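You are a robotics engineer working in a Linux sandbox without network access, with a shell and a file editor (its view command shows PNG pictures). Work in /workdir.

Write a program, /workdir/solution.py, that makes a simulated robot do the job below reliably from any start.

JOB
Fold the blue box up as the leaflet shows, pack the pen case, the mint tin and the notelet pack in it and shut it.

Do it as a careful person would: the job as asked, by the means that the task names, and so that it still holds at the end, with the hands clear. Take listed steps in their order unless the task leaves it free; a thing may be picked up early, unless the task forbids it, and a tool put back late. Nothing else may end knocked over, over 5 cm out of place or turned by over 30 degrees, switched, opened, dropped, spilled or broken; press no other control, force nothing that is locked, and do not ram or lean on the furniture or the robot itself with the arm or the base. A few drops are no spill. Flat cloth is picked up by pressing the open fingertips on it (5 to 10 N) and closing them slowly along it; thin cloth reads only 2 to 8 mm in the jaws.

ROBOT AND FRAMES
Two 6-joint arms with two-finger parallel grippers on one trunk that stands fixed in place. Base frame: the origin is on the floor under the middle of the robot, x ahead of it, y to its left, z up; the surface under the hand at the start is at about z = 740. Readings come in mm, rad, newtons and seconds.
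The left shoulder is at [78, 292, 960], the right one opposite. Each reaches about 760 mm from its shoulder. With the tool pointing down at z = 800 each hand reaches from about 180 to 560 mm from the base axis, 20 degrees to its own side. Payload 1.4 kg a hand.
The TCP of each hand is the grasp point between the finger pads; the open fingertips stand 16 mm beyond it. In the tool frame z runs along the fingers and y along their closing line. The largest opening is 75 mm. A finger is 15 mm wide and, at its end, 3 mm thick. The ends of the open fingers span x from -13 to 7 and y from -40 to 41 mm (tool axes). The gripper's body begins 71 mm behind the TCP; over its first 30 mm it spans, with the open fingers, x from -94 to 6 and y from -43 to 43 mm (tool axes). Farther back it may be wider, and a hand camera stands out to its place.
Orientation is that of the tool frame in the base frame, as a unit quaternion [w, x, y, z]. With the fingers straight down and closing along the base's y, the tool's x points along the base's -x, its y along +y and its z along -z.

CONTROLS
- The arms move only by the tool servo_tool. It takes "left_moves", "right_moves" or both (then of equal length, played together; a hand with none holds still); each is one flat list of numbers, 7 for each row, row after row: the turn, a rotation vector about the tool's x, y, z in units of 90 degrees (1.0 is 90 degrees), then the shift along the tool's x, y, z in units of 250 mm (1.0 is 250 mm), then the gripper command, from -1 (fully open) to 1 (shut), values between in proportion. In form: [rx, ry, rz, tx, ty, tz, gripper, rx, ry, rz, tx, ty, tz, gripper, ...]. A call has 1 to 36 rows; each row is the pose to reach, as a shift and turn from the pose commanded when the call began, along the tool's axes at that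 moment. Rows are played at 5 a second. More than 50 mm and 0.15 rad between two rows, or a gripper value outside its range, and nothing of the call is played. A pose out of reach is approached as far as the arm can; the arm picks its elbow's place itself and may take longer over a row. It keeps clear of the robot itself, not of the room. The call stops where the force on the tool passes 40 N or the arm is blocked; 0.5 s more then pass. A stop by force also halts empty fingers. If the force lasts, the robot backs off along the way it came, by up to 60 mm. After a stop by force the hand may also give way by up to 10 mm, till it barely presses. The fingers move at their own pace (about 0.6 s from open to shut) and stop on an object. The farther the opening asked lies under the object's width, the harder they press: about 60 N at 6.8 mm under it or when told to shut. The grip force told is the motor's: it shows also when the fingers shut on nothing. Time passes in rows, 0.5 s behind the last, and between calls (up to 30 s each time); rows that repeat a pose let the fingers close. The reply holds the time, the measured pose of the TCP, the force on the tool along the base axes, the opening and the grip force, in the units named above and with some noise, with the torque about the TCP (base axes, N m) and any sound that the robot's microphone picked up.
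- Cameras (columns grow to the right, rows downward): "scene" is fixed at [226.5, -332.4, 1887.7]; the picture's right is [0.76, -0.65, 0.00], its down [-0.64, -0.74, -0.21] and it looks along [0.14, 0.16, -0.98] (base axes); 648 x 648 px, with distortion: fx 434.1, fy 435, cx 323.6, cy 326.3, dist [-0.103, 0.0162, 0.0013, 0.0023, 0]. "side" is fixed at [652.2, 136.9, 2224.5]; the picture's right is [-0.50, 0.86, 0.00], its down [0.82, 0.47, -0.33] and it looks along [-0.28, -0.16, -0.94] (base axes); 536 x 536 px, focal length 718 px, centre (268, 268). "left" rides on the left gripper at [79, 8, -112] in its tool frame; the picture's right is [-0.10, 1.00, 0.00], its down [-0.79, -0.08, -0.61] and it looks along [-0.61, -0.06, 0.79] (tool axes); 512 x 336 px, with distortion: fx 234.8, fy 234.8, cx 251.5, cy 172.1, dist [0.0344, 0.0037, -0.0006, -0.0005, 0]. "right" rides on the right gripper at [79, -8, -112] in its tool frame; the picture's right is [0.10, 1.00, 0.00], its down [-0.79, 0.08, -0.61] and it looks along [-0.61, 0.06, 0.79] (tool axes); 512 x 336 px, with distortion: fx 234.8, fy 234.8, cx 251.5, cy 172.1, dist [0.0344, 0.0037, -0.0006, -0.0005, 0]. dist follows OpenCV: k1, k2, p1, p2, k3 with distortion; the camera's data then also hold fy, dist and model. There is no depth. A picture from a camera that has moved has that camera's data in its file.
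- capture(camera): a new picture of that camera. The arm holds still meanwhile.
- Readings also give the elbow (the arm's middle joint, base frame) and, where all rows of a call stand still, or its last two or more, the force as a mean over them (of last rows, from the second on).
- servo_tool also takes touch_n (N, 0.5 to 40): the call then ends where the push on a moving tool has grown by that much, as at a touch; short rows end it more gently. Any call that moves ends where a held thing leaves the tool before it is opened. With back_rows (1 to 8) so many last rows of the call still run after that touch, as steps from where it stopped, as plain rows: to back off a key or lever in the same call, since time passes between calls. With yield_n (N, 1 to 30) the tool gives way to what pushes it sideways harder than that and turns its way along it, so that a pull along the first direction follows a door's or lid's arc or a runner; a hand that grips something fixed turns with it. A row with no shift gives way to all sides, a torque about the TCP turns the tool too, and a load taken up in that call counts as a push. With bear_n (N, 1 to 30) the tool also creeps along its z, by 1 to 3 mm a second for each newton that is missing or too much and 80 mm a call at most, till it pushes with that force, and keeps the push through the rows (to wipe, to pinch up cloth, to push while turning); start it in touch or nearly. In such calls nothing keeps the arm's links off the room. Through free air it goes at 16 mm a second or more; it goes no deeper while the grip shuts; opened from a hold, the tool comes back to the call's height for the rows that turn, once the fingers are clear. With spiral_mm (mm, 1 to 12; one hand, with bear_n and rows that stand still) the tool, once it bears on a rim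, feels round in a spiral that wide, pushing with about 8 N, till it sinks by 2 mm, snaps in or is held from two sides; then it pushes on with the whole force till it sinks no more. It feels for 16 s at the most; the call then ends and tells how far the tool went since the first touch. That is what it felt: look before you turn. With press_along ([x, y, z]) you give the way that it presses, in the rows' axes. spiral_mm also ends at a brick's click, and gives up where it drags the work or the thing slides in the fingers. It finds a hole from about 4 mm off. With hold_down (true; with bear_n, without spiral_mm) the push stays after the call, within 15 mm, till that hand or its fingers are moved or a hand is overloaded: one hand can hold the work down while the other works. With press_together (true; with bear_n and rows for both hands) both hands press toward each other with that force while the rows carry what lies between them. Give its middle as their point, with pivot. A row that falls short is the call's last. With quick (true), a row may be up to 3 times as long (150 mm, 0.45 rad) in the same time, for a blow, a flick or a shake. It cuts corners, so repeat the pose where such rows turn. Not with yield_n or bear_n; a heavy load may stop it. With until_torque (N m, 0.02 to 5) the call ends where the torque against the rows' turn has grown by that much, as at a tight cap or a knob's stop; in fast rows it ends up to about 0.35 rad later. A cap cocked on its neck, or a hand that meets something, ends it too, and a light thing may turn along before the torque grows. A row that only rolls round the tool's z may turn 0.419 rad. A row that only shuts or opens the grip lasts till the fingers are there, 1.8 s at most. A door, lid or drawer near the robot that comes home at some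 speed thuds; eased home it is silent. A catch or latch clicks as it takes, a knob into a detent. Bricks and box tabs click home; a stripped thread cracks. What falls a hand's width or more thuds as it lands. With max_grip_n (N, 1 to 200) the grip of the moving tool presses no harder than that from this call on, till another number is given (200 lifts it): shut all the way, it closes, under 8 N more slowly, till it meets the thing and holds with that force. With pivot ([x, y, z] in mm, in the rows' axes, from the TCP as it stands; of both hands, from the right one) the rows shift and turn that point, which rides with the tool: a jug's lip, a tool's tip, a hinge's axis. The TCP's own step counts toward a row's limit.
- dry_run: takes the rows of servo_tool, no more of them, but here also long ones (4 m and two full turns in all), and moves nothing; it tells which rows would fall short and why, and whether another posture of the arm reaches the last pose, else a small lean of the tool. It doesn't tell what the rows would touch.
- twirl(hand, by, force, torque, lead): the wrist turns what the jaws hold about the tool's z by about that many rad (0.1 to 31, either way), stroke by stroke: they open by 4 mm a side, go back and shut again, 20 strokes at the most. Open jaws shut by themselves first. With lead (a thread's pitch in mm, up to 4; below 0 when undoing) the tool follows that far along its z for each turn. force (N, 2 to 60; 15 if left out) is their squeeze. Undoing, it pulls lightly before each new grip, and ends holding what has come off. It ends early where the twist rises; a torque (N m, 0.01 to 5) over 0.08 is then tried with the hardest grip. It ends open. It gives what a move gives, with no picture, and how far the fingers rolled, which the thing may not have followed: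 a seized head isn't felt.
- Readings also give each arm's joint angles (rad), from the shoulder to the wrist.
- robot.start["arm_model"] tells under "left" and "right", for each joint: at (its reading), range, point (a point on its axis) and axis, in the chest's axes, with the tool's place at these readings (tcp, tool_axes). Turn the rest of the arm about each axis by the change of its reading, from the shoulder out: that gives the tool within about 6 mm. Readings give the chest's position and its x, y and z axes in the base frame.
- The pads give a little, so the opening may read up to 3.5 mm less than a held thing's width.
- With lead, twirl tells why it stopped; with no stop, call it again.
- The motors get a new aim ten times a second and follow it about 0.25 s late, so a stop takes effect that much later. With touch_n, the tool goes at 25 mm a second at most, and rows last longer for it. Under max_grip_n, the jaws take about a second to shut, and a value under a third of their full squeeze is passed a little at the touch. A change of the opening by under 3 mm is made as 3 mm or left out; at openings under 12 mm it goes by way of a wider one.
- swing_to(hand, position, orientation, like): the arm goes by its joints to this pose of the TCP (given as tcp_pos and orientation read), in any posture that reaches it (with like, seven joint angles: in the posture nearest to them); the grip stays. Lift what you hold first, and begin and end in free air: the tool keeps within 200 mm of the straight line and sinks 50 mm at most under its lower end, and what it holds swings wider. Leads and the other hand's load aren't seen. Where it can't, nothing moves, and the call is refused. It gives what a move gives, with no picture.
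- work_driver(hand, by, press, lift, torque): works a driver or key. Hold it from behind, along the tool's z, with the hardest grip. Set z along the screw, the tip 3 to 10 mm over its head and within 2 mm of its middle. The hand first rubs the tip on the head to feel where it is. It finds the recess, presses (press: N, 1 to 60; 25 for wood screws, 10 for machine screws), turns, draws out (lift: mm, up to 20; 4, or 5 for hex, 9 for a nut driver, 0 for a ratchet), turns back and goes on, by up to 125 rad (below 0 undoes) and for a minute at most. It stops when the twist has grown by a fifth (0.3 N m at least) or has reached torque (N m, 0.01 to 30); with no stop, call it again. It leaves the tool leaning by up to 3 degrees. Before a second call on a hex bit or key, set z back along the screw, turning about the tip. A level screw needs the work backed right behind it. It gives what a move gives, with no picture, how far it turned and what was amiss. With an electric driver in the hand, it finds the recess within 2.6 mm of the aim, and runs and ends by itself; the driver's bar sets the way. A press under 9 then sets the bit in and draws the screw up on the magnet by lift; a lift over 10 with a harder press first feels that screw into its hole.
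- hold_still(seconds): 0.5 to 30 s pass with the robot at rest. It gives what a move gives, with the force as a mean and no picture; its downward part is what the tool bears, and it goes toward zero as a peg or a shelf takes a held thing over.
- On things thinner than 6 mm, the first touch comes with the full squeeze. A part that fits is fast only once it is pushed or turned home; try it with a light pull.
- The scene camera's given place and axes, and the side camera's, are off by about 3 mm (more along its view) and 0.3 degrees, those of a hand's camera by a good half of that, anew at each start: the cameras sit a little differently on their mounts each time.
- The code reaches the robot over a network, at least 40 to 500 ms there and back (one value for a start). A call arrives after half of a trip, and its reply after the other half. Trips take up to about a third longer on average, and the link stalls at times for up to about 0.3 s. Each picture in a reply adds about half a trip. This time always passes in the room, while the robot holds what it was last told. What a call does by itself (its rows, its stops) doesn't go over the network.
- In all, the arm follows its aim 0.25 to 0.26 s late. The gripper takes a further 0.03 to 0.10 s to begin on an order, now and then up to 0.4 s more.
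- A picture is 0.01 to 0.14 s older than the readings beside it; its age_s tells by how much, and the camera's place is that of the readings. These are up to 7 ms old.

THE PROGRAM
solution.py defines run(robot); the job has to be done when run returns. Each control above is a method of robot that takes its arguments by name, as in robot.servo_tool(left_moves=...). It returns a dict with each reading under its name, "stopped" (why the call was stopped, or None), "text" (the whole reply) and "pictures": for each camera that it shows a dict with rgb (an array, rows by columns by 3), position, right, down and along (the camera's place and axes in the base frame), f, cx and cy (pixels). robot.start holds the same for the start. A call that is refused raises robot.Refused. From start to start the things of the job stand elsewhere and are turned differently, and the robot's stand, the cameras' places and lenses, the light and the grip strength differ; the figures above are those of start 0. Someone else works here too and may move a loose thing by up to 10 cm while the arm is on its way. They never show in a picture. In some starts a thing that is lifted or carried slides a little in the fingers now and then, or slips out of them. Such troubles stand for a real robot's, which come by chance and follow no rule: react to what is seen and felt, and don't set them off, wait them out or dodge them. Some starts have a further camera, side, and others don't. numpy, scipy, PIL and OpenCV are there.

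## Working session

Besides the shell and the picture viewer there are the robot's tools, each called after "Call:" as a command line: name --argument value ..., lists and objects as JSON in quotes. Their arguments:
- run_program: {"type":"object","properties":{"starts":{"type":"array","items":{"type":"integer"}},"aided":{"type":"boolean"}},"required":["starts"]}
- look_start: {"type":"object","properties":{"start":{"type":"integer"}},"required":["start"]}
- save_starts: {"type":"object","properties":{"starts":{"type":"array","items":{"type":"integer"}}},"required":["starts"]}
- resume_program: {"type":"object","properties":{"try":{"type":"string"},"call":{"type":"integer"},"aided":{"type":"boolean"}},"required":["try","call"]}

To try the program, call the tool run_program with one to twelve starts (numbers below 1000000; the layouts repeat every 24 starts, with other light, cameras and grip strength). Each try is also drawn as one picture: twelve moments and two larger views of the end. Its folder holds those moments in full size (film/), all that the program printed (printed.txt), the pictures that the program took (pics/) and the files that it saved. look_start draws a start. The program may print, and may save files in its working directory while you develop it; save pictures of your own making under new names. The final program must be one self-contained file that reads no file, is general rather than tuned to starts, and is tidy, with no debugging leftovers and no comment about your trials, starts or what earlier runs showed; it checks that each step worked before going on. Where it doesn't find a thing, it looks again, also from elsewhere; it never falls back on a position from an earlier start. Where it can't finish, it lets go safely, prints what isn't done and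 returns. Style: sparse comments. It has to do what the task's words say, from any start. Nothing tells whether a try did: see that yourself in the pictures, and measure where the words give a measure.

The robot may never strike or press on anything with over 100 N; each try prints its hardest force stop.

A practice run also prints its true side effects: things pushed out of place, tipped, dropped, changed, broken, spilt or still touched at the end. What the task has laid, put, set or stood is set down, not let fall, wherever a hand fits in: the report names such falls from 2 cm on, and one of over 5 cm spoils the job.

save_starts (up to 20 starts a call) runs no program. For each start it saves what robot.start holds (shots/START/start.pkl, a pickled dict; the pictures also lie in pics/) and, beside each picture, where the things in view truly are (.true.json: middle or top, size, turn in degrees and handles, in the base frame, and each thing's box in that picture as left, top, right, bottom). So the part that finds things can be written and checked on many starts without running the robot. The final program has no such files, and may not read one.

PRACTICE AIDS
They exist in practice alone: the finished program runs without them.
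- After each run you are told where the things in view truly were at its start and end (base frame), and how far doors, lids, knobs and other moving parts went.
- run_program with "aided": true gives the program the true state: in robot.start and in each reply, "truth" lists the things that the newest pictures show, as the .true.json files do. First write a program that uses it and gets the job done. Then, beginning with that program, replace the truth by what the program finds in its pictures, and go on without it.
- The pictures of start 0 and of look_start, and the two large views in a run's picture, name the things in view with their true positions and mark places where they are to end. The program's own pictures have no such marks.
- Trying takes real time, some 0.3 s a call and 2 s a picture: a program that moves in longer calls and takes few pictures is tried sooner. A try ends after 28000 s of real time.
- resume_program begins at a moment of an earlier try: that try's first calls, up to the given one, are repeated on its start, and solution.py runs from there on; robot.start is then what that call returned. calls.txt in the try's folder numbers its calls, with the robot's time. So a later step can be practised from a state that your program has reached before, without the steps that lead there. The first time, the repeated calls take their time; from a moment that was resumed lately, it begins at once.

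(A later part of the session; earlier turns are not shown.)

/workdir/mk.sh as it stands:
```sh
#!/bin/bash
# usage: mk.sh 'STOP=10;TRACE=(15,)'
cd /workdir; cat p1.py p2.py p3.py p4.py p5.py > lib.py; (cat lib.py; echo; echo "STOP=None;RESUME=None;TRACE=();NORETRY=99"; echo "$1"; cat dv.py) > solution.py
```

```bash
cd /workdir && sed -n 695,720p lib.py; sed -n 945,1030p lib.py; grep -n "def choose" -A32 lib.py; grep -n "ample" lib.py; cat mp.py | head -80
```

```text
    """One finger on the lid and one on its flap, so far from the crease between them."""
    hind, fore = on_lid(90, lid, LID - on_top - 1.5j), on_lid(90, lid, LID + (below - 1.5j) * arc(flap))
    return tip(box, hind, np.angle(hind - fore, deg=True), abs(hind - fore), HIND_FINGER, push, x=-20)


def raised(aim, away):
    """Well above the table, the fingers keep off the robot's shelf."""
    return aim.but(away * Z + (235 - aim.point[..., :1]).clip(0) * X * (away > 40))


def on_item(tilt, lean, flip, item, away=0):
    height = 5 + abs(tilt) / 3 + (lean / 22) ** 2 + 2.5 * (lean < -20)
    return raised(item.aim(height * Z, turn(Z, flip) @ turn(X, tilt) @ tool(X, lean), 0, TIP), away)


def over_item(size, outward, share, skew, tilt, camera, item, away=0, force=0):
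    """Shut fingers that point outward over the item, by this share of the way to beyond its far edge."""
    ahead = turn(Z, skew) @ outward
    aside = np.cross(ahead, Z)
    beyond = (np.divide(size, 2) / abs(ahead @ item.R)[..., :2].clip(0.01)).min(-1, keepdims=True) + 20
    R = np.broadcast_to(turn(aside, tilt) @ tool(camera * aside), item.R.shape)
    return raised(Aim(item.origin + share * beyond * ahead + (ITEM_HEIGHT - 8) * Z, R, 0, TIP, -force * Z), away)


def balls_of(name):
    length, width = ITEMS[name][0]
        """The spot nearest to `start` that leaves these gaps, and keeps off other things and the table's rim."""
        others = [other.point(balls_of(key)[:, :3]) for key, other in self.items.items() if key != name]
        for *place, radius in balls_of(name):
            centre = spots.point(place)
            gaps = gaps + [centre[:, 0] - self.edge - radius, self.room(centre[:, None], radius),
                           cKDTree(np.concatenate(others)).query(centre)[0] - 30 - radius]
        k = np.argmax(np.min(gaps, 0).clip(max=36) - norm(spots.origin - start, axis=1) / 40)
        return Frame(spots.origin[k], spots.R[k])

    def slide(self, name, hand, pose, item):
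        """Lay the fingertips over the item and draw it to where it can be grasped."""
        back = unit(pose(item).R[:, 2] * [-1, -1, 0])
        spots = stacked((item.origin + turn(Z, veer) @ back * distance, item.R)
                        for veer in range(-30, 31, 15) for distance in range(60, 201, 20))
        ease = np.max([self.grasp_ease(hand, (0, lean), spots) for lean in (0, 15, -15)], 0)
        spot = self.best_spot(name, item.origin, spots, [2 * ease, 6 * self.ease(hand, pose(spots), pose(spots, 70))])
        self.go(hand, pose(item, 40), pose(item, 22), step=22, max_grip_n=200)
        self.settle(hand)
        self.go(hand, pose(item), pose(item, force=6), pose(spot, force=6), pose(spot, 22), step=8)
        return self.inspect(hand, name, pose(spot, 70))[0]

    def way_to(self, name, item, goal):
        """A grasp that also suits the item's goal, or else a way to draw the item nearer."""
        self.widen_table(item, 80)
        hands = sorted(SIGN, key=lambda hand: -SIGN[hand] * item.origin[1])
        grasps = [(hand, partial(on_item, *grasp, flip)) for grasp, hand, flip in product(GRASPS, hands, (0, 180))
                  if goal is None or self.grasp_ease(hand, grasp, goal) > 6]
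        level = [(hand, pose) for hand, pose in grasps if not pose.args[0]]
        for ways, least in (level, self.ample - 2), (grasps, 5):
            with suppress(Failed):
                return self.choose(ways, lambda pose: [pose(item), pose(item, 70)], least)
        outward = unit(item.origin - [380, item.origin[1].clip(-300, 300), TABLE])
        hooks = [(hand, partial(over_item, ITEMS[name][0], outward, *hook)) for hook, hand in product(HOOKS, hands)]
        return self.choose(hooks, lambda pose: [pose(item, force=6), pose(item, 70)])

    def reach_for(self, name, goal):
        """Hover over the item, and look till it lies still and can be grasped."""
        item = self.items.pop(name, None) or self.locate(name)
        for _ in range(6):
            hand, pose = self.way_to(name, item, goal)
            self.park(OTHER[hand])
            before, item = item, self.inspect(hand, name, pose(item, 70))[0]
            alike = item.R[:, 0] @ before.R[:, 0]
            if norm(item.origin - before.origin) < 15 and abs(alike) > 0.95:
                if pose.func is on_item:
                    return hand, pose, item.hinged(ZERO, Z, 180 * (alike < 0))
                item = self.slide(name, hand, pose, item)
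        raise Failed(f'the {name} does not stay within reach')

    def pick(self, name, goal=None):
        """Returns the hand that holds the item, and that hand's tilt and lean."""
        width = ITEMS[name][0][1]
        hand, pose, item = self.reach_for(name, goal)
        self.go(hand, *[pose(item, away).but(width=width + 25) for away in (60, 24)], step=22, max_grip_n=35)
        self.settle(hand)
        self.go(hand, pose(item).but(width=width + 25), step=12)
        if self.lag(hand)[2] > 6:
            raise Failed(f'the fingers do not get round the {name}')
        self.pinch(hand, pose(item), width)
        self.laden = hand
        self.go(hand, pose(item, 20), step=12, carrying=True)
        return hand, pose.args[:2]

    def put(self, name, hand, grasp, spot, away):
        """Set the item down at spot(box), coming down from so far above."""
        width = ITEMS[name][0][1]
        pose = self.choose([(hand, partial(on_item, *grasp, flip)) for flip in (0, 180)],
                           lambda pose: [pose(spot(self.box)), pose(spot(self.box), away)])[1]
        self.travel(hand, pose(spot(self.box), away), np.r_[BULK, balls_of(name)], step=28, carrying=True)
        self.check_grip(hand, width)
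        view = self.view(hand)
        self.believe([view, self.view('scene')], self.spread())
        held, error = find_item(self.state, view, name, away)
        slid = (held.origin - self.pose(hand).point(TIP)) * [1, 1, 0] if error < 10 else ZERO
        self.go(hand, *[pose(spot(self.box), height).but(-slid) for height in (away, min(away, 24))],
                step=18, carrying=True)
        self.settle(hand)
        self.go(hand, pose(spot(self.box), -1).but(-slid), step=8, carrying=True)
        self.go(hand, self.aim[hand].but(width=width + 12), rest=2)
        self.laden = None
        self.go(hand, self.aim[hand].but(70 * Z), step=20)
        item, error = self.inspect(hand, name, pose(spot(self.box), 80))
        if norm((item.origin - spot(self.box).origin)[:2]) > 14 + error / 2:
            raise Failed(f'the {name} does not lie where it should')
        self.items[name] = spot(self.box)

779:    def choose(self, ways, aims, least=-2):
780-        """The first of (hand, pose) whose aims are well within reach, else the least cramped."""
781-        ease = [min(self.ease(hand, *aims(pose)), self.ample) for hand, pose in ways]
782-        if max(ease, default=-9) < least:
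783-            raise Failed('no hand reaches it')
784-        return ways[np.argmax(ease)]
785-
786-    def obstacles(self):
787-        tops = [item.point(balls_of(name)[:, :3] + [0, y, ITEM_HEIGHT])
788-                for name, item in self.items.items() for y in (-20, 20)]
789-        leaflet = [(0.5 * up, y, 0.87 * up)
790-                   for up in range(0, 301, 30) for y in np.linspace(-1, 1, 16) * self.leaflet_width]
791-        return np.concatenate([along_edges(corners(self.box, self.state))[::3], self.leaflet.point(leaflet), *tops])
792-
793-    def travel(self, hand, aim, balls=BULK, **options):
794-        self.go(hand, *self.route(hand, aim, self.obstacles(), balls), **options)
795-        self.anchor(hand)
796-
797-    def park(self, *hands, stance=STANCES[0]):
798-        aims = {hand: Aim(np.array([*stance, 950]) * [1, SIGN[hand], 1], tool(-X), 75) for hand in hands}
799-        paths = {hand: self.route(hand, aim, self.obstacles()) for hand, aim in aims.items()
800-                 if norm(aim.point - self.aim[hand].point) > 1}
801-        if paths:
802-            self.move(paths)
803-
804-    def let_go(self, hand, opening=24, away=70):
805-        aim = self.aim[hand].but(force=ZERO)
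806-        wide = aim.but(width=min(self.width(hand) + opening, 75))
807-        self.go(hand, aim, wide, rest=2 * (opening > 0))
808-        self.go(hand, wide.but(-away * unit(aim.R @ [0.1, 0, 1] - 0.3 * Z)), step=25)
809-
810-    def rise(self, hand):
811-        if self.pose(hand).point(TIP)[2] < TABLE + 65:
236:    """Corners of each panel, and samples of its edges as (corner, next corner, share of the way, piece)."""
237:    corners, samples, first = {}, [], 0
244:                samples += [(first + face + k, first + face + (k - 1) % n, t, first) for t in shares]
246:    a, b, share, piece = np.array(samples).T
284:def sample(image, pixels):
317:        n = unit(np.stack([sample(cv2.Sobel(red, -1, *order), p) for order in ((1, 0), (0, 1))], -1))
318:        outside, inside = sample(red, p + 4 * n), sample(red, p - 2 * n)
321:        rise = np.diff(sample(red, p[:, None] + n[:, None] * steps[:, None])).clip(1e-3) ** 3
356:        side = sample(mask, 2 * pixels - 2 * normal).astype(int) - sample(mask, 2 * pixels + 2 * normal)
363:        return nearest, norm(pixels[nearest] - seen, axis=1) * np.where(sample(mask, 2 * seen), -1, 1)
750:        self.items, self.laden, self.ample = {}, None, 10
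781:        ease = [min(self.ease(hand, *aims(pose)), self.ample) for hand, pose in ways]
973:        for ways, least in (level, self.ample - 2), (grasps, 5):
1130:            return np.min([sample(self.free, to_cells(item.point(ball[:3])[None]))[0] - ball[3]
1486:        for self.ample in 10, 10, 16:
import mock,runpy,os,sys,re,shutil
from multiprocessing import Pool
def one(n):
    os.chdir('/workdir'); m=mock.M(n); d='/tmp/mock%d'%n; shutil.rmtree(d,True); os.makedirs(d); os.chdir(d); runpy.run_path('/workdir/solution.py')['run'](m)
    L=open('log.txt').read().split('\n')
    return '%d %s '%(n,'ok' if any('END ok' in l for l in L) else 'BAD')+re.sub(' +',' ',' '.join(l[:150] for l in L if not re.search('^   look|  put |END ok|plan|====',l)))[:500]
if __name__=='__main__': print('\n'.join(Pool(4).map(one,range(24) if sys.argv[1]=='all' else list(map(int,sys.argv[1:])))))
```

```bash
cd /workdir && tail -30 /tmp/mock0/log.txt; grep -n "choose" dv.py mock.py
```

```text
========= 0
  plan [390  10 176] [440 120 158] edge 157.5 leaflet [645.4 -43.7] 246.7
CRASH 3 s.last=s.items[name]; return Job.pick(s,name,*a)
                                                      ~~~~~~~~^^^^^^^^^^^
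  File "/workdir/solution.py", line 997, in pick
    hand, pose, item = self.reach_for(name, goal)
                       ~~~~~~~~~~~~~~^^^^^^^^^^^^
  File "/workdir/solution.py", line 984, in reach_for
    hand, pose = self.way_to(name, item, goal)
                 ~~~~~~~~~~~^^^^^^^^^^^^^^^^^^
  File "/workdir/solution.py", line 975, in way_to
    return self.choose(ways, lambda pose: [pose(item), pose(item, 70)], least)
           ~~~~~~~~~~~^^^^^^^^^^^^^^^^^^^^^^^^^^^^^^^^^^^^^^^^^^^^^^^^^^^^^^^^
TypeError: Mock.choose() takes 3 positional arguments but 4 were given

dv.py:111:    def choose(s,ways,aims,**k):
dv.py:112:        h,p=Job.choose(s,ways,aims,**k); e=s.ease(h,*aims(p))
```

```bash
cd /workdir && sed -i 's/def choose(s,ways,aims,\*\*k):/def choose(s,ways,aims,*a,**k):/; s/Job.choose(s,ways,aims,\*\*k)/Job.choose(s,ways,aims,*a,**k)/' dv.py && ./mk.sh '' && OMP_NUM_THREADS=1 timeout 570 python3 mp.py all 2>&1 | cut -c1-220
```

```text
0 ok 
1 ok  LOW 0 ['survey', 'find_box', 'park'] -27.6 4.5 left 
2 ok 
3 ok 
4 ok 
5 ok  drawn 
6 ok 
7 ok 
8 ok  LOW 3 ['put', 'travel', 'go'] 0.7 28.2 left 
9 ok  tight 5 5.6 right [1, -1, -75] 
10 ok 
11 ok 
12 ok  slide 3 mint tin left (1, 0, 50, 1) [693. 402.] [533.2 393.5] drawn 
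13 ok 
14 ok  slide 3 mint tin left (0.7, 0, 56, 1) [667. 364.] [560.6 308.5] 
15 ok  slide 3 mint tin left (1, 0, 50, 1) [681. 423.] [537.7 314.1] drawn 
16 ok  LOW 0 ['survey', 'find_box', 'park'] -1.8 18.4 left LOW 19 ['inspect', 'travel', 'go'] 0.3 25.4 right 
17 ok 
18 ok 
19 ok 
20 ok  LOW 5 ['hook', 'hook', 'go'] -0.4 43.5 left 
21 ok 
22 ok 
23 ok 
```

```bash
cd /workdir && grep -n "LOW" -B10 -A3 dv.py | cut -c1-260; ./mk.sh ''; cp lib.py solution.py; mkdir -p bak/v8; cp p?.py lib.py bak/v8/; python3 -m pyflakes solution.py; md5sum solution.py lib.py
```

```text
107-    def best_spot(s,*a):
108-        s.last=Job.best_spot(s,*a); return s.last
109-    def slide(s,name,hand,pose,item): r=Job.slide(s,name,hand,pose,item); log('  slide',s.step,name,hand,pose.args[2:],item.origin[:2],r.origin[:2]); return r
110-    def put(s,name,hand,grasp,spot,away): s.last=spot(s.box); log('  put',name,hand,grasp,s.last.origin[:2]); Job.put(s,name,hand,grasp,spot,away)
111-    def choose(s,ways,aims,*a,**k):
112-        h,p=Job.choose(s,ways,aims,*a,**k); e=s.ease(h,*aims(p))
113-        if e<6: log('  tight',s.step,e,h,[getattr(a,'args',a) for a in p.args if not isinstance(a,dict)])
114-        return h,p
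115-    def play(s,rows,o):
116-        m=min((s.ease(h,a),margin(a.joints(h)),h) for r in rows for h,a in r.items())
117:        if m[0]<1: log('  LOW',s.step,[f.name for f in traceback.extract_stack()][-6:-3],*m)
118-        Job.play(s,rows,o)
119-def run(robot):
120-    global JOB,AIDED,find_item
59b49c7e119669ade9d18daf7c4e443a  solution.py
59b49c7e119669ade9d18daf7c4e443a  lib.py
python3.13: No module named pyflakes
```

```bash
cd /workdir && md5sum solution.py lib.py bak/v8/lib.py && python3 -m py_compile solution.py && ls -d */ | head -30; ls runs 2>/dev/null | tail -5
```

```text
59b49c7e119669ade9d18daf7c4e443a  solution.py
59b49c7e119669ade9d18daf7c4e443a  lib.py
59b49c7e119669ade9d18daf7c4e443a  bak/v8/lib.py
__pycache__/
bak/
old/
pics/
runs/
shots/
start0/
v/
074_start163
074_start164
074_start167
075_start154
075_start164
```

Call:
run_program --starts '[188,178,180,182,183,168,169,170,173,177,185,187]'

```text
start 188: the program ran to its end; ended at 897 s after 528 calls; force stops 3, the hardest at 40 N; side effects: none; picture: runs/076_start188/film.png
truly, at the start (base frame, mm): blue box middle [264.0, 14.0, 741.0], turned 179.0 degrees; pen case middle [342.0, -526.0, 750.0], turned -137.0 degrees; blue box inside top [263.0, 12.0, 743.0], turned 179.0 degrees; mint tin middle [400.0, 295.0, 750.0], turned 35.0 degrees; notelet pack middle [258.0, 317.0, 749.0], turned -81.0 degrees; blue box back wall middle [261.0, -102.0, 741.0], turned to -0.0 degrees (shut 90.0, open 0.0); blue box left back ear middle [381.0, -104.0, 741.0], turned to 0.0 degrees (shut 90.0, open 0.0); blue box lid middle [258.0, -212.0, 741.0], turned to 0.0 degrees (shut 90.0, open 0.0); blue box left lid wing middle [369.0, -218.0, 741.0], turned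 to 0.0 degrees (shut 90.0, open 0.0); blue box front wall middle [266.0, 130.0, 741.0], turned to -0.0 degrees (shut 90.0, open 0.0); blue box wall top middle [267.0, 157.0, 741.0], turned to -0.0 degrees (shut 90.0, open 0.0); blue box inner wall middle [268.0, 184.0, 741.0], turned to 0.0 degrees (shut 90.0, open 0.0); blue box left side middle [384.0, 11.0, 741.0], turned to 0.0 degrees (shut 90.0, open 0.0); blue box right back ear middle [140.0, -98.0, 741.0], turned to 0.0 degrees (shut 90.0, open 0.0); blue box right lid wing middle [147.0, -213.0, 741.0], turned to 0.0 degrees (shut 90.0, open 0.0); blue box right side middle [143.0, 17.0, 741.0], turned to 0.0 degrees (shut 90.0, open 0.0)
truly, at the end (base frame, mm): blue box middle [393.0, 123.0, 741.0], turned -180.0 degrees; pen case middle [397.0, 77.0, 753.0], turned -1.0 degrees; blue box inside top [393.0, 121.0, 743.0], turned -180.0 degrees; notelet pack middle [349.0, 147.0, 752.0], turned -90.0 degrees; blue box wall top middle [393.0, 211.0, 790.0], turned to 85.8 degrees (shut 90.0, open 0.0); blue box front wall middle [392.0, 214.0, 766.0], turned to 89.4 degrees (shut 90.0, open 0.0); blue box inner wall middle [393.0, 207.0, 766.0], turned to 93.3 degrees (shut 90.0, open 0.0); blue box lid flap middle [393.0, 203.0, 763.0], turned to 85.6 degrees (shut 90.0, open 0.0); blue box right side middle [296.0, 122.0, 766.0], turned to 89.6 degrees (shut 90.0, open 0.0); blue box lid middle [393.0, 116.0, 786.0], turned to 94.2 degrees (shut 90.0, open 0.0); blue box left front ear middle [460.0, 212.0, 766.0], turned to 89.6 degrees (shut 90.0, open 0.0); blue box right back ear middle [324.0, 34.0, 766.0], turned to 89.4 degrees (shut 90.0, open 0.0); blue box left lid wing middle [486.0, 119.0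, 767.0], turned to 88.8 degrees (shut 90.0, open 0.0); blue box left side middle [490.0, 123.0, 766.0], turned to 89.6 degrees (shut 90.0, open 0.0); blue box back wall middle [394.0, 30.0, 766.0], turned to 88.0 degrees (shut 90.0, open 0.0); blue box left back ear middle [463.0, 35.0, 766.0], turned to 89.4 degrees (shut 90.0, open 0.0)
truly, parts that move: blue box back wall turns from 90 (shut) to 0 (open) degrees: -0 at the start, -3 to 90.5 on the way, 88 at the end; blue box left back ear turns from 90 (shut) to 0 (open) degrees: 0 at the start, -23.7 to 149.3 on the way, 89.4 at the end; blue box lid turns from 90 (shut) to 0 (open) degrees: 0 at the start, -0.6 to 94.2 on the way, 94.2 at the end; blue box left lid wing turns from 90 (shut) to 0 (open) degrees: 0 at the start, -1.5 to 149.8 on the way, 88.8 at the end; blue box front wall turns from 90 (shut) to 0 (open) degrees: -0 at the start, -0.1 to 90.6 on the way, 89.4 at the end; blue box wall top turns from 90 (shut) to 0 (open) degrees: -0 at the start, -0 to 97.9 on the way, 85.8 at the end; blue box inner wall turns from 90 (shut) to 0 (open) degrees: 0 at the start, 0 to 108.8 on the way, 93.3 at the end; blue box left side turns from 90 (shut) to 0 (open) degrees: 0 at the start, 0 to 146.1 on the way, 89.6 at the end

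start 178: the program ran to its end; ended at 1003 s after 574 calls; force stops 2, the hardest at 40 N; side effects: none; picture: runs/076_start178/film.png
truly, at the start (base frame, mm): blue box middle [388.0, -163.0, 741.0], turned -2.0 degrees; pen case middle [312.0, -443.0, 750.0], turned 175.0 degrees; blue box inside top [389.0, -162.0, 743.0], turned -2.0 degrees; mint tin middle [451.0, 451.0, 750.0], turned -70.0 degrees; notelet pack middle [189.0, 62.0, 749.0], turned -164.0 degrees; blue box left lid wing middle [286.0, 70.0, 741.0], turned to 0.0 degrees (shut 90.0, open 0.0); blue box left back ear middle [272.0, -44.0, 741.0], turned to 0.0 degrees (shut 90.0, open 0.0); blue box lid middle [396.0, 63.0, 741.0], turned to 0.0 degrees (shut 90.0, open 0.0); blue box back wall middle [392.0, -48.0, 741.0], turned to -0.0 degrees (shut 90.0, open 0.0); blue box lid flap middle [400.0, 169.0, 741.0], turned to 0.0 degrees (shut 90.0, open 0.0); blue box left side middle [268.0, -159.0, 741.0], turned to 0.0 degrees (shut 90.0, open 0.0); blue box left front ear middle [264.0, -277.0, 741.0], turned to -0.0 degrees (shut 90.0, open 0.0); blue box front wall middle [385.0, -279.0, 741.0], turned to -0.0 degrees (shut 90.0, open 0.0); blue box right lid wing middle [507.0, 62.0, 741.0], turned to 0.0 degrees (shut 90.0, open 0.0); blue box wall top middle [384.0, -306.0, 741.0], turned to -0.0 degrees (shut 90.0, open 0.0); blue box inner wall middle [383.0, -333.0, 741.0], turned to 0.0 degrees (shut 90.0, open 0.0)
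truly, at the end (base frame, mm): blue box middle [392.0, -113.0, 741.0], turned -1.0 degrees; pen case middle [391.0, -153.0, 753.0], turned 179.0 degrees; blue box inside top [392.0, -112.0, 743.0], turned -1.0 degrees; mint tin middle [435.0, -82.0, 753.0], turned 88.0 degrees; notelet pack middle [351.0, -85.0, 752.0], turned -91.0 degrees; blue box left front ear middle [324.0, -201.0, 766.0], turned to 89.6 degrees (shut 90.0, open 0.0); blue box wall top middle [391.0, -202.0, 790.0], turned to 85.4 degrees (shut 90.0, open 0.0); blue box front wall middle [391.0, -205.0, 766.0], turned to 89.4 degrees (shut 90.0, open 0.0); blue box inner wall middle [391.0, -198.0, 766.0], turned to 93.7 degrees (shut 90.0, open 0.0); blue box lid flap middle [391.0, -193.0, 763.0], turned to 85.0 degrees (shut 90.0, open 0.0); blue box left side middle [296.0, -112.0, 766.0], turned to 89.6 degrees (shut 90.0, open 0.0); blue box left lid wing middle [300.0, -107.0, 767.0], turned to 88.1 degrees (shut 90.0, open 0.0); blue box right front ear middle [459.0, -202.0, 766.0], turned to 89.6 degrees (shut 90.0, open 0.0); blue box lid middle [392.0, -106.0, 786.0], turned to 94.7 degrees (shut 90.0, open 0.0); blue box left back ear middle [324.0, -24.0, 766.0], turned to 89.4 degrees (shut 90.0, open 0.0); blue box right lid wing middle [485.0, -110.0, 767.0], turned to 87.8 degrees (shut 90.0, open 0.0)
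truly, parts that move: blue box left lid wing turns from 90 (shut) to 0 (open) degrees: 0 at the start, 0 to 148.8 on the way, 88.1 at the end; blue box left back ear turns from 90 (shut) to 0 (open) degrees: 0 at the start, -16.6 to 149 on the way, 89.4 at the end; blue box lid turns from 90 (shut) to 0 (open) degrees: 0 at the start, -0.7 to 94.7 on the way, 94.7 at the end; blue box back wall turns from 90 (shut) to 0 (open) degrees: -0 at the start, -1.9 to 90.5 on the way, 87.5 at the end; blue box lid flap turns from 90 (shut) to 0 (open) degrees: 0 at the start, -15.4 to 133.2 on the way, 85 at the end; blue box left side turns from 90 (shut) to 0 (open) degrees: 0 at the start, 0 to 143.4 on the way, 89.6 at the end; blue box left front ear turns from 90 (shut) to 0 (open) degrees: -0 at the start, -16.2 to 149.9 on the way, 89.6 at the end; blue box front wall turns from 90 (shut) to 0 (open) degrees: -0 at the start, -0.5 to 90.5 on the way, 89.4 at the end

start 180: the program ran to its end; ended at 947 s after 549 calls; force stops 1, the hardest at 40 N; side effects: none; picture: runs/076_start180/film.png
truly, at the start (base frame, mm): blue box middle [480.0, 158.0, 741.0], turned 151.0 degrees; pen case middle [509.0, -360.0, 750.0], turned -5.0 degrees; blue box inside top [479.0, 156.0, 743.0], turned 151.0 degrees; mint tin middle [693.0, 402.0, 750.0], turned 58.0 degrees; notelet pack middle [437.0, 451.0, 749.0], turned -62.0 degrees; blue box right lid wing middle [272.0, 11.0, 741.0], turned to 0.0 degrees (shut 90.0, open 0.0); blue box lid middle [370.0, -40.0, 741.0], turned to -0.0 degrees (shut 90.0, open 0.0); blue box lid flap middle [319.0, -133.0, 741.0], turned to 0.0 degrees (shut 90.0, open 0.0); blue box right side middle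 [375.0, 216.0, 741.0], turned to 0.0 degrees (shut 90.0, open 0.0); blue box right back ear middle [319.0, 115.0, 741.0], turned to 0.0 degrees (shut 90.0, open 0.0); blue box back wall middle [424.0, 57.0, 741.0], turned to -0.0 degrees (shut 90.0, open 0.0); blue box right front ear middle [432.0, 319.0, 741.0], turned to -0.0 degrees (shut 90.0, open 0.0); blue box left lid wing middle [466.0, -97.0, 741.0], turned to 0.0 degrees (shut 90.0, open 0.0); blue box front wall middle [536.0, 259.0, 741.0], turned to -0.0 degrees (shut 90.0, open 0.0); blue box left back ear middle [530.0, -1.0, 741.0], turned to 0.0 degrees (shut 90.0, open 0.0); blue box wall top middle [550.0, 283.0, 741.0], turned to -0.0 degrees (shut 90.0, open 0.0)
truly, at the end (base frame, mm): blue box middle [405.0, 115.0, 741.0], turned -178.0 degrees; pen case middle [413.0, 74.0, 753.0], turned 1.0 degrees; blue box inside top [405.0, 113.0, 743.0], turned -178.0 degrees; mint tin middle [448.0, 133.0, 753.0], turned -88.0 degrees; notelet pack middle [363.0, 134.0, 752.0], turned -89.0 degrees; blue box right front ear middle [335.0, 201.0, 766.0], turned to 89.6 degrees (shut 90.0, open 0.0); blue box wall top middle [403.0, 203.0, 790.0], turned to 86.1 degrees (shut 90.0, open 0.0); blue box front wall middle [403.0, 206.0, 766.0], turned to 89.4 degrees (shut 90.0, open 0.0); blue box inner wall middle [403.0, 199.0, 766.0], turned to 93.1 degrees (shut 90.0, open 0.0); blue box lid flap middle [403.0, 195.0, 764.0], turned to 85.1 degrees (shut 90.0, open 0.0); blue box right side middle [309.0, 112.0, 766.0], turned to 89.6 degrees (shut 90.0, open 0.0); blue box right lid wing middle [313.0, 107.0, 768.0], turned to 87.8 degrees (shut 90.0, open 0.0); blue box left front ear middle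 [470.0, 205.0, 766.0], turned to 89.6 degrees (shut 90.0, open 0.0); blue box lid middle [406.0, 108.0, 786.0], turned to 94.6 degrees (shut 90.0, open 0.0); blue box right back ear middle [338.0, 24.0, 766.0], turned to 89.4 degrees (shut 90.0, open 0.0); blue box left lid wing middle [497.0, 113.0, 767.0], turned to 89.8 degrees (shut 90.0, open 0.0)
truly, parts that move: blue box right lid wing turns from 90 (shut) to 0 (open) degrees: 0 at the start, 0 to 148.2 on the way, 87.8 at the end; blue box lid turns from 90 (shut) to 0 (open) degrees: -0 at the start, -0.4 to 94.6 on the way, 94.6 at the end; blue box lid flap turns from 90 (shut) to 0 (open) degrees: 0 at the start, -13.1 to 133.5 on the way, 85.1 at the end; blue box right side turns from 90 (shut) to 0 (open) degrees: 0 at the start, 0 to 143.5 on the way, 89.6 at the end; blue box right back ear turns from 90 (shut) to 0 (open) degrees: 0 at the start, -16.7 to 150 on the way, 89.4 at the end; blue box back wall turns from 90 (shut) to 0 (open) degrees: -0 at the start, -1.9 to 90.5 on the way, 87.5 at the end; blue box right front ear turns from 90 (shut) to 0 (open) degrees: -0 at the start, -16.4 to 149.4 on the way, 89.6 at the end; blue box left lid wing turns from 90 (shut) to 0 (open) degrees: 0 at the start, 0 to 151.6 on the way, 89.8 at the end

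start 182: the program ran to its end; ended at 903 s after 524 calls; force stops 1, the hardest at 40 N; side effects: none; picture: runs/076_start182/film.png
truly, at the start (base frame, mm): blue box middle [409.0, 79.0, 741.0], turned -173.0 degrees; pen case middle [553.0, -380.0, 750.0], turned 26.0 degrees; blue box inside top [410.0, 77.0, 743.0], turned -173.0 degrees; mint tin middle [667.0, 364.0, 750.0], turned 72.0 degrees; notelet pack middle [354.0, 325.0, 749.0], turned 27.0 degrees; blue box right back ear middle [303.0, -50.0, 741.0], turned to 0.0 degrees (shut 90.0, open 0.0); blue box wall top middle [393.0, 221.0, 741.0], turned to -0.0 degrees (shut 90.0, open 0.0); blue box front wall middle [396.0, 194.0, 741.0], turned to -0.0 degrees (shut 90.0, open 0.0); blue box inner wall middle [390.0, 247.0, 741.0], turned to 0.0 degrees (shut 90.0, open 0.0); blue box right lid wing middle [326.0, -162.0, 741.0], turned to 0.0 degrees (shut 90.0, open 0.0); blue box right front ear middle [276.0, 181.0, 741.0], turned to -0.0 degrees (shut 90.0, open 0.0); blue box back wall middle [423.0, -36.0, 741.0], turned to -0.0 degrees (shut 90.0, open 0.0); blue box lid middle [436.0, -146.0, 741.0], turned to 0.0 degrees (shut 90.0, open 0.0); blue box right side middle [290.0, 65.0, 741.0], turned to 0.0 degrees (shut 90.0, open 0.0); blue box left front ear middle [516.0, 209.0, 741.0], turned to -0.0 degrees (shut 90.0, open 0.0); blue box lid flap middle [448.0, -252.0, 741.0], turned to 0.0 degrees (shut 90.0, open 0.0)
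truly, at the end (base frame, mm): blue box middle [395.0, 116.0, 741.0], turned -180.0 degrees; pen case middle [396.0, 71.0, 753.0], turned 0.0 degrees; blue box inside top [395.0, 115.0, 743.0], turned -180.0 degrees; mint tin middle [438.0, 138.0, 753.0], turned -89.0 degrees; notelet pack middle [355.0, 139.0, 752.0], turned -90.0 degrees; blue box wall top middle [395.0, 205.0, 790.0], turned to 84.8 degrees (shut 90.0, open 0.0); blue box front wall middle [395.0, 208.0, 766.0], turned to 89.4 degrees (shut 90.0, open 0.0); blue box inner wall middle [395.0, 201.0, 767.0], turned to 94.3 degrees (shut 90.0, open 0.0); blue box lid flap middle [395.0, 196.0, 763.0], turned to 85.1 degrees (shut 90.0, open 0.0); blue box right side middle [299.0, 116.0, 766.0], turned to 89.6 degrees (shut 90.0, open 0.0); blue box right lid wing middle [303.0, 111.0, 767.0], turned to 88.4 degrees (shut 90.0, open 0.0); blue box left front ear middle [462.0, 205.0, 766.0], turned to 89.6 degrees (shut 90.0, open 0.0); blue box lid middle [395.0, 109.0, 786.0], turned to 94.6 degrees (shut 90.0, open 0.0); blue box right back ear middle [326.0, 27.0, 766.0], turned to 89.4 degrees (shut 90.0, open 0.0); blue box left lid wing middle [488.0, 112.0, 767.0], turned to 89.4 degrees (shut 90.0, open 0.0); blue box left side middle [492.0, 117.0, 766.0], turned to 89.6 degrees (shut 90.0, open 0.0)
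truly, parts that move: blue box right back ear turns from 90 (shut) to 0 (open) degrees: 0 at the start, -15 to 149.6 on the way, 89.4 at the end; blue box wall top turns from 90 (shut) to 0 (open) degrees: -0 at the start, -0 to 96.9 on the way, 84.8 at the end; blue box front wall turns from 90 (shut) to 0 (open) degrees: -0 at the start, -0.1 to 90.3 on the way, 89.4 at the end; blue box inner wall turns from 90 (shut) to 0 (open) degrees: 0 at the start, 0 to 109.5 on the way, 94.3 at the end; blue box right lid wing turns from 90 (shut) to 0 (open) degrees: 0 at the start, 0 to 149.2 on the way, 88.4 at the end; blue box right front ear turns from 90 (shut) to 0 (open) degrees: -0 at the start, -14.7 to 149.9 on the way, 89.6 at the end; blue box back wall turns from 90 (shut) to 0 (open) degrees: -0 at the start, -1.9 to 90.5 on the way, 87.5 at the end; blue box lid turns from 90 (shut) to 0 (open) degrees: 0 at the start, -0.7 to 94.6 on the way, 94.6 at the end

start 183: the program ran to its end; ended at 943 s after 534 calls; force stops 1, the hardest at 40 N; side effects: none; picture: runs/076_start183/film.png
truly, at the start (base frame, mm): blue box middle [481.0, 164.0, 741.0], turned 148.0 degrees; pen case middle [481.0, -278.0, 750.0], turned -156.0 degrees; blue box inside top [480.0, 163.0, 743.0], turned 148.0 degrees; mint tin middle [681.0, 423.0, 750.0], turned 132.0 degrees; notelet pack middle [459.0, 441.0, 749.0], turned -1.0 degrees; blue box right lid wing middle [266.0, 27.0, 741.0], turned to 0.0 degrees (shut 90.0, open 0.0); blue box lid middle [362.0, -28.0, 741.0], turned to -0.0 degrees (shut 90.0, open 0.0); blue box lid flap middle [307.0, -119.0, 741.0], turned to 0.0 degrees (shut 90.0, open 0.0); blue box right back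 ear middle [318.0, 129.0, 741.0], turned to 0.0 degrees (shut 90.0, open 0.0); blue box back wall middle [420.0, 66.0, 741.0], turned to -0.0 degrees (shut 90.0, open 0.0); blue box right side middle [379.0, 228.0, 741.0], turned to 0.0 degrees (shut 90.0, open 0.0); blue box left lid wing middle [455.0, -89.0, 741.0], turned to 0.0 degrees (shut 90.0, open 0.0); blue box right front ear middle [441.0, 327.0, 741.0], turned to -0.0 degrees (shut 90.0, open 0.0); blue box left back ear middle [523.0, 3.0, 741.0], turned to 0.0 degrees (shut 90.0, open 0.0); blue box front wall middle [542.0, 263.0, 741.0], turned to -0.0 degrees (shut 90.0, open 0.0); blue box wall top middle [557.0, 286.0, 741.0], turned to -0.0 degrees (shut 90.0, open 0.0)
truly, at the end (base frame, mm): blue box middle [408.0, 120.0, 741.0], turned -179.0 degrees; pen case middle [411.0, 77.0, 753.0], turned -179.0 degrees; blue box inside top [408.0, 118.0, 743.0], turned -179.0 degrees; mint tin middle [448.0, 139.0, 753.0], turned 91.0 degrees; notelet pack middle [365.0, 137.0, 752.0], turned -89.0 degrees; blue box right front ear middle [338.0, 207.0, 766.0], turned to 89.6 degrees (shut 90.0, open 0.0); blue box wall top middle [406.0, 209.0, 790.0], turned to 86.3 degrees (shut 90.0, open 0.0); blue box front wall middle [406.0, 212.0, 766.0], turned to 89.4 degrees (shut 90.0, open 0.0); blue box inner wall middle [406.0, 205.0, 766.0], turned to 92.8 degrees (shut 90.0, open 0.0); blue box lid flap middle [406.0, 201.0, 763.0], turned to 85.9 degrees (shut 90.0, open 0.0); blue box right side middle [311.0, 118.0, 766.0], turned to 89.5 degrees (shut 90.0, open 0.0); blue box right lid wing middle [315.0, 114.0, 767.0], turned to 88.6 degrees (shut 90.0, open 0.0); blue box lid middle [408.0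, 114.0, 786.0], turned to 94.0 degrees (shut 90.0, open 0.0); blue box left front ear middle [473.0, 210.0, 766.0], turned to 89.6 degrees (shut 90.0, open 0.0); blue box right back ear middle [340.0, 30.0, 766.0], turned to 89.5 degrees (shut 90.0, open 0.0); blue box left lid wing middle [500.0, 118.0, 767.0], turned to 89.6 degrees (shut 90.0, open 0.0)
truly, parts that move: blue box right lid wing turns from 90 (shut) to 0 (open) degrees: 0 at the start, 0 to 149.4 on the way, 88.6 at the end; blue box lid turns from 90 (shut) to 0 (open) degrees: -0 at the start, -0.6 to 94 on the way, 94 at the end; blue box lid flap turns from 90 (shut) to 0 (open) degrees: 0 at the start, -13.6 to 133.1 on the way, 85.9 at the end; blue box right back ear turns from 90 (shut) to 0 (open) degrees: 0 at the start, -17 to 149.5 on the way, 89.5 at the end; blue box back wall turns from 90 (shut) to 0 (open) degrees: -0 at the start, -1.9 to 90.5 on the way, 88.2 at the end; blue box right side turns from 90 (shut) to 0 (open) degrees: 0 at the start, 0 to 143.5 on the way, 89.5 at the end; blue box left lid wing turns from 90 (shut) to 0 (open) degrees: 0 at the start, 0 to 151 on the way, 89.6 at the end; blue box right front ear turns from 90 (shut) to 0 (open) degrees: -0 at the start, -16.6 to 149.8 on the way, 89.6 at the end

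start 168: the program ran to its end; ended at 841 s after 512 calls; force stops 1, the hardest at 40 N; side effects: none; picture: runs/076_start168/film.png
truly, at the start (base frame, mm): blue box middle [401.0, -12.0, 741.0], turned 161.0 degrees; pen case middle [265.0, -463.0, 750.0], turned 86.0 degrees; blue box inside top [400.0, -13.0, 743.0], turned 161.0 degrees; mint tin middle [258.0, 321.0, 750.0], turned -10.0 degrees; notelet pack middle [460.0, 296.0, 749.0], turned -165.0 degrees; blue box right back ear middle [250.0, -83.0, 741.0], turned to 0.0 degrees (shut 90.0, open 0.0); blue box right front ear middle [324.0, 138.0, 741.0], turned to -0.0 degrees (shut 90.0, open 0.0); blue box right side middle [287.0, 27.0, 741.0], turned to 0.0 degrees (shut 90.0, open 0.0); blue box back wall middle [364.0, -122.0, 741.0], turned to -0.0 degrees (shut 90.0, open 0.0); blue box right lid wing middle [223.0, -194.0, 741.0], turned to 0.0 degrees (shut 90.0, open 0.0); blue box front wall middle [438.0, 98.0, 741.0], turned to -0.0 degrees (shut 90.0, open 0.0); blue box wall top middle [447.0, 124.0, 741.0], turned to -0.0 degrees (shut 90.0, open 0.0); blue box inner wall middle [455.0, 149.0, 741.0], turned to 0.0 degrees (shut 90.0, open 0.0); blue box lid middle [329.0, -226.0, 741.0], turned to 0.0 degrees (shut 90.0, open 0.0); blue box left back ear middle [478.0, -159.0, 741.0], turned to 0.0 degrees (shut 90.0, open 0.0); blue box lid flap middle [295.0, -327.0, 741.0], turned to 0.0 degrees (shut 90.0, open 0.0)
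truly, at the end (base frame, mm): blue box middle [395.0, 113.0, 741.0], turned -180.0 degrees; pen case middle [398.0, 68.0, 753.0], turned -180.0 degrees; blue box inside top [395.0, 112.0, 743.0], turned -180.0 degrees; mint tin middle [437.0, 138.0, 753.0], turned 90.0 degrees; notelet pack middle [349.0, 137.0, 752.0], turned 90.0 degrees; blue box right front ear middle [326.0, 201.0, 766.0], turned to 89.6 degrees (shut 90.0, open 0.0); blue box wall top middle [394.0, 202.0, 790.0], turned to 84.9 degrees (shut 90.0, open 0.0); blue box front wall middle [394.0, 205.0, 766.0], turned to 89.4 degrees (shut 90.0, open 0.0); blue box inner wall middle [394.0, 198.0, 767.0], turned to 94.2 degrees (shut 90.0, open 0.0); blue box lid flap middle [394.0, 193.0, 763.0], turned to 85.1 degrees (shut 90.0, open 0.0); blue box right side middle [298.0, 113.0, 766.0], turned to 89.6 degrees (shut 90.0, open 0.0); blue box right lid wing middle [302.0, 108.0, 767.0], turned to 88.4 degrees (shut 90.0, open 0.0); blue box left front ear middle [461.0, 202.0, 766.0], turned to 89.6 degrees (shut 90.0, open 0.0); blue box lid middle [395.0, 106.0, 786.0], turned to 94.6 degrees (shut 90.0, open 0.0); blue box right back ear middle [326.0, 24.0, 766.0], turned to 89.4 degrees (shut 90.0, open 0.0); blue box left lid wing middle [487.0, 109.0, 767.0], turned to 89.2 degrees (shut 90.0, open 0.0)
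truly, parts that move: blue box right back ear turns from 90 (shut) to 0 (open) degrees: 0 at the start, -14.7 to 150.2 on the way, 89.4 at the end; blue box right front ear turns from 90 (shut) to 0 (open) degrees: -0 at the start, -14.4 to 149.5 on the way, 89.6 at the end; blue box right side turns from 90 (shut) to 0 (open) degrees: 0 at the start, 0 to 142.9 on the way, 89.6 at the end; blue box back wall turns from 90 (shut) to 0 (open) degrees: -0 at the start, -1.9 to 90.5 on the way, 87.5 at the end; blue box right lid wing turns from 90 (shut) to 0 (open) degrees: 0 at the start, 0 to 149.2 on the way, 88.4 at the end; blue box front wall turns from 90 (shut) to 0 (open) degrees: -0 at the start, -0.4 to 90.5 on the way, 89.4 at the end; blue box wall top turns from 90 (shut) to 0 (open) degrees: -0 at the start, -0 to 97.8 on the way, 84.9 at the end; blue box inner wall turns from 90 (shut) to 0 (open) degrees: 0 at the start, 0 to 109.6 on the way, 94.2 at the end

start 169: the program ran to its end; ended at 876 s after 527 calls; force stops 0; side effects: none; picture: runs/076_start169/film.png
truly, at the start (base frame, mm): blue box middle [388.0, 49.0, 741.0], turned -172.0 degrees; pen case middle [549.0, -340.0, 750.0], turned 39.0 degrees; blue box inside top [389.0, 47.0, 743.0], turned -172.0 degrees; mint tin middle [607.0, 300.0, 750.0], turned 78.0 degrees; notelet pack middle [484.0, 392.0, 749.0], turned 128.0 degrees; blue box right back ear middle [285.0, -82.0, 741.0], turned to 0.0 degrees (shut 90.0, open 0.0); blue box inner wall middle [365.0, 217.0, 741.0], turned to 0.0 degrees (shut 90.0, open 0.0); blue box wall top middle [368.0, 190.0, 741.0], turned to -0.0 degrees (shut 90.0, open 0.0); blue box right lid wing middle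 [311.0, -194.0, 741.0], turned to 0.0 degrees (shut 90.0, open 0.0); blue box front wall middle [372.0, 163.0, 741.0], turned to -0.0 degrees (shut 90.0, open 0.0); blue box back wall middle [404.0, -66.0, 741.0], turned to -0.0 degrees (shut 90.0, open 0.0); blue box right front ear middle [253.0, 148.0, 741.0], turned to -0.0 degrees (shut 90.0, open 0.0); blue box lid middle [420.0, -175.0, 741.0], turned to 0.0 degrees (shut 90.0, open 0.0); blue box right side middle [269.0, 32.0, 741.0], turned to 0.0 degrees (shut 90.0, open 0.0); blue box left front ear middle [491.0, 182.0, 741.0], turned to -0.0 degrees (shut 90.0, open 0.0); blue box lid flap middle [435.0, -280.0, 741.0], turned to 0.0 degrees (shut 90.0, open 0.0)
truly, at the end (base frame, mm): blue box middle [391.0, 122.0, 741.0], turned -180.0 degrees; pen case middle [392.0, 77.0, 753.0], turned 0.0 degrees; blue box inside top [391.0, 120.0, 743.0], turned -180.0 degrees; mint tin middle [433.0, 136.0, 753.0], turned -90.0 degrees; notelet pack middle [349.0, 140.0, 752.0], turned 90.0 degrees; blue box right front ear middle [324.0, 210.0, 766.0], turned to 89.6 degrees (shut 90.0, open 0.0); blue box wall top middle [391.0, 210.0, 790.0], turned to 85.5 degrees (shut 90.0, open 0.0); blue box front wall middle [391.0, 213.0, 766.0], turned to 89.4 degrees (shut 90.0, open 0.0); blue box inner wall middle [391.0, 206.0, 766.0], turned to 93.6 degrees (shut 90.0, open 0.0); blue box lid flap middle [391.0, 202.0, 763.0], turned to 85.1 degrees (shut 90.0, open 0.0); blue box right side middle [295.0, 121.0, 766.0], turned to 89.6 degrees (shut 90.0, open 0.0); blue box right lid wing middle [299.0, 117.0, 767.0], turned to 88.4 degrees (shut 90.0, open 0.0); blue box left front ear middle [458.0,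 210.0, 766.0], turned to 89.6 degrees (shut 90.0, open 0.0); blue box lid middle [391.0, 114.0, 786.0], turned to 94.6 degrees (shut 90.0, open 0.0); blue box right back ear middle [322.0, 33.0, 766.0], turned to 89.4 degrees (shut 90.0, open 0.0); blue box left lid wing middle [484.0, 117.0, 767.0], turned to 89.1 degrees (shut 90.0, open 0.0)
truly, parts that move: blue box right back ear turns from 90 (shut) to 0 (open) degrees: 0 at the start, -14 to 150.1 on the way, 89.4 at the end; blue box inner wall turns from 90 (shut) to 0 (open) degrees: 0 at the start, 0 to 109.6 on the way, 93.6 at the end; blue box wall top turns from 90 (shut) to 0 (open) degrees: -0 at the start, -0 to 98 on the way, 85.5 at the end; blue box right lid wing turns from 90 (shut) to 0 (open) degrees: 0 at the start, 0 to 149.2 on the way, 88.4 at the end; blue box front wall turns from 90 (shut) to 0 (open) degrees: -0 at the start, -0.8 to 90.6 on the way, 89.4 at the end; blue box back wall turns from 90 (shut) to 0 (open) degrees: -0 at the start, -1.9 to 90.5 on the way, 87.5 at the end; blue box right front ear turns from 90 (shut) to 0 (open) degrees: -0 at the start, -13.7 to 149.7 on the way, 89.6 at the end; blue box lid turns from 90 (shut) to 0 (open) degrees: 0 at the start, -0.3 to 94.6 on the way, 94.6 at the end

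start 170: the program ran to its end; ended at 932 s after 528 calls; force stops 1, the hardest at 40 N; side effects: none; picture: runs/076_start170/film.png
truly, at the start (base frame, mm): blue box middle [400.0, 22.0, 741.0], turned -169.0 degrees; pen case middle [241.0, -396.0, 750.0], turned -67.0 degrees; blue box inside top [401.0, 20.0, 743.0], turned -169.0 degrees; mint tin middle [248.0, 429.0, 750.0], turned 47.0 degrees; notelet pack middle [367.0, 356.0, 749.0], turned -66.0 degrees; blue box inner wall middle [369.0, 189.0, 741.0], turned to 0.0 degrees (shut 90.0, open 0.0); blue box wall top middle [374.0, 163.0, 741.0], turned to -0.0 degrees (shut 90.0, open 0.0); blue box front wall middle [379.0, 136.0, 741.0], turned to -0.0 degrees (shut 90.0, open 0.0); blue box right front ear middle [260.0, 115.0, 741.0], turned to -0.0 degrees (shut 90.0, open 0.0); blue box left front ear middle [497.0, 159.0, 741.0], turned to -0.0 degrees (shut 90.0, open 0.0); blue box lid flap middle [461.0, -305.0, 741.0], turned to 0.0 degrees (shut 90.0, open 0.0); blue box right side middle [282.0, 0.0, 741.0], turned to 0.0 degrees (shut 90.0, open 0.0); blue box right lid wing middle [333.0, -224.0, 741.0], turned to 0.0 degrees (shut 90.0, open 0.0); blue box left side middle [519.0, 44.0, 741.0], turned to 0.0 degrees (shut 90.0, open 0.0); blue box lid middle [442.0, -201.0, 741.0], turned to 0.0 degrees (shut 90.0, open 0.0); blue box back wall middle [421.0, -92.0, 741.0], turned to -0.0 degrees (shut 90.0, open 0.0)
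truly, at the end (base frame, mm): blue box middle [397.0, 118.0, 741.0], turned -179.0 degrees; pen case middle [402.0, 71.0, 753.0], turned 1.0 degrees; blue box inside top [397.0, 116.0, 743.0], turned -179.0 degrees; mint tin middle [438.0, 144.0, 753.0], turned -90.0 degrees; notelet pack middle [352.0, 141.0, 752.0], turned -89.0 degrees; blue box right front ear middle [329.0, 205.0, 766.0], turned to 89.6 degrees (shut 90.0, open 0.0); blue box wall top middle [396.0, 206.0, 790.0], turned to 84.6 degrees (shut 90.0, open 0.0); blue box front wall middle [396.0, 210.0, 766.0], turned to 89.4 degrees (shut 90.0, open 0.0); blue box inner wall middle [396.0, 202.0, 767.0], turned to 94.5 degrees (shut 90.0, open 0.0); blue box lid flap middle [396.0, 198.0, 763.0], turned to 85.1 degrees (shut 90.0, open 0.0); blue box right side middle [301.0, 117.0, 766.0], turned to 89.6 degrees (shut 90.0, open 0.0); blue box right lid wing middle [305.0, 112.0, 767.0], turned to 88.5 degrees (shut 90.0, open 0.0); blue box left front ear middle [464.0, 207.0, 766.0], turned to 89.6 degrees (shut 90.0, open 0.0); blue box lid middle [397.0, 111.0, 786.0], turned to 94.6 degrees (shut 90.0, open 0.0); blue box right back ear middle [329.0, 29.0, 766.0], turned to 89.4 degrees (shut 90.0, open 0.0); blue box left lid wing middle [489.0, 114.0, 767.0], turned to 89.4 degrees (shut 90.0, open 0.0)
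truly, parts that move: blue box inner wall turns from 90 (shut) to 0 (open) degrees: 0 at the start, -0.3 to 110.8 on the way, 94.5 at the end; blue box wall top turns from 90 (shut) to 0 (open) degrees: -0 at the start, -0 to 97.7 on the way, 84.6 at the end; blue box front wall turns from 90 (shut) to 0 (open) degrees: -0 at the start, -0.2 to 90.5 on the way, 89.4 at the end; blue box right front ear turns from 90 (shut) to 0 (open) degrees: -0 at the start, -13.6 to 149.1 on the way, 89.6 at the end; blue box left front ear turns from 90 (shut) to 0 (open) degrees: -0 at the start, -23.3 to 149.6 on the way, 89.6 at the end; blue box lid flap turns from 90 (shut) to 0 (open) degrees: 0 at the start, -10.8 to 133.2 on the way, 85.1 at the end; blue box right side turns from 90 (shut) to 0 (open) degrees: 0 at the start, 0 to 142.5 on the way, 89.6 at the end; blue box right lid wing turns from 90 (shut) to 0 (open) degrees: 0 at the start, 0 to 149.3 on the way, 88.5 at the end

start 173: the program ran to its end; ended at 927 s after 523 calls; force stops 0; side effects: none; picture: runs/076_start173/film.png
truly, at the start (base frame, mm): blue box middle [517.0, 112.0, 741.0], turned 159.0 degrees; pen case middle [464.0, -366.0, 750.0], turned 134.0 degrees; blue box inside top [516.0, 110.0, 743.0], turned 159.0 degrees; mint tin middle [541.0, 385.0, 750.0], turned 83.0 degrees; notelet pack middle [374.0, 408.0, 749.0], turned -35.0 degrees; blue box right lid wing middle [331.0, -62.0, 741.0], turned to 0.0 degrees (shut 90.0, open 0.0); blue box right back ear middle [363.0, 48.0, 741.0], turned to 0.0 degrees (shut 90.0, open 0.0); blue box lid middle [435.0, -99.0, 741.0], turned to 0.0 degrees (shut 90.0, open 0.0); blue box right front ear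 middle [447.0, 265.0, 741.0], turned to -0.0 degrees (shut 90.0, open 0.0); blue box back wall middle [475.0, 4.0, 741.0], turned to -0.0 degrees (shut 90.0, open 0.0); blue box right side middle [404.0, 155.0, 741.0], turned to 0.0 degrees (shut 90.0, open 0.0); blue box lid flap middle [397.0, -198.0, 741.0], turned to 0.0 degrees (shut 90.0, open 0.0); blue box front wall middle [559.0, 219.0, 741.0], turned to -0.0 degrees (shut 90.0, open 0.0); blue box wall top middle [569.0, 245.0, 741.0], turned to -0.0 degrees (shut 90.0, open 0.0); blue box inner wall middle [578.0, 270.0, 741.0], turned to 0.0 degrees (shut 90.0, open 0.0); blue box left lid wing middle [537.0, -142.0, 741.0], turned to 0.0 degrees (shut 90.0, open 0.0)
truly, at the end (base frame, mm): blue box middle [392.0, 115.0, 741.0], turned -180.0 degrees; pen case middle [393.0, 71.0, 753.0], turned -180.0 degrees; blue box inside top [392.0, 114.0, 743.0], turned -180.0 degrees; mint tin middle [431.0, 146.0, 753.0], turned -90.0 degrees; notelet pack middle [347.0, 137.0, 752.0], turned -90.0 degrees; blue box right front ear middle [324.0, 203.0, 766.0], turned to 89.6 degrees (shut 90.0, open 0.0); blue box wall top middle [391.0, 204.0, 790.0], turned to 85.1 degrees (shut 90.0, open 0.0); blue box front wall middle [391.0, 207.0, 766.0], turned to 89.4 degrees (shut 90.0, open 0.0); blue box inner wall middle [391.0, 200.0, 766.0], turned to 94.0 degrees (shut 90.0, open 0.0); blue box lid flap middle [391.0, 196.0, 763.0], turned to 85.1 degrees (shut 90.0, open 0.0); blue box right side middle [295.0, 115.0, 766.0], turned to 89.6 degrees (shut 90.0, open 0.0); blue box right lid wing middle [299.0, 110.0, 767.0], turned to 88.7 degrees (shut 90.0, open 0.0); blue box left front ear middle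 [459.0, 204.0, 766.0], turned to 89.6 degrees (shut 90.0, open 0.0); blue box lid middle [392.0, 108.0, 786.0], turned to 94.6 degrees (shut 90.0, open 0.0); blue box right back ear middle [323.0, 26.0, 766.0], turned to 89.4 degrees (shut 90.0, open 0.0); blue box left lid wing middle [484.0, 112.0, 767.0], turned to 89.0 degrees (shut 90.0, open 0.0)
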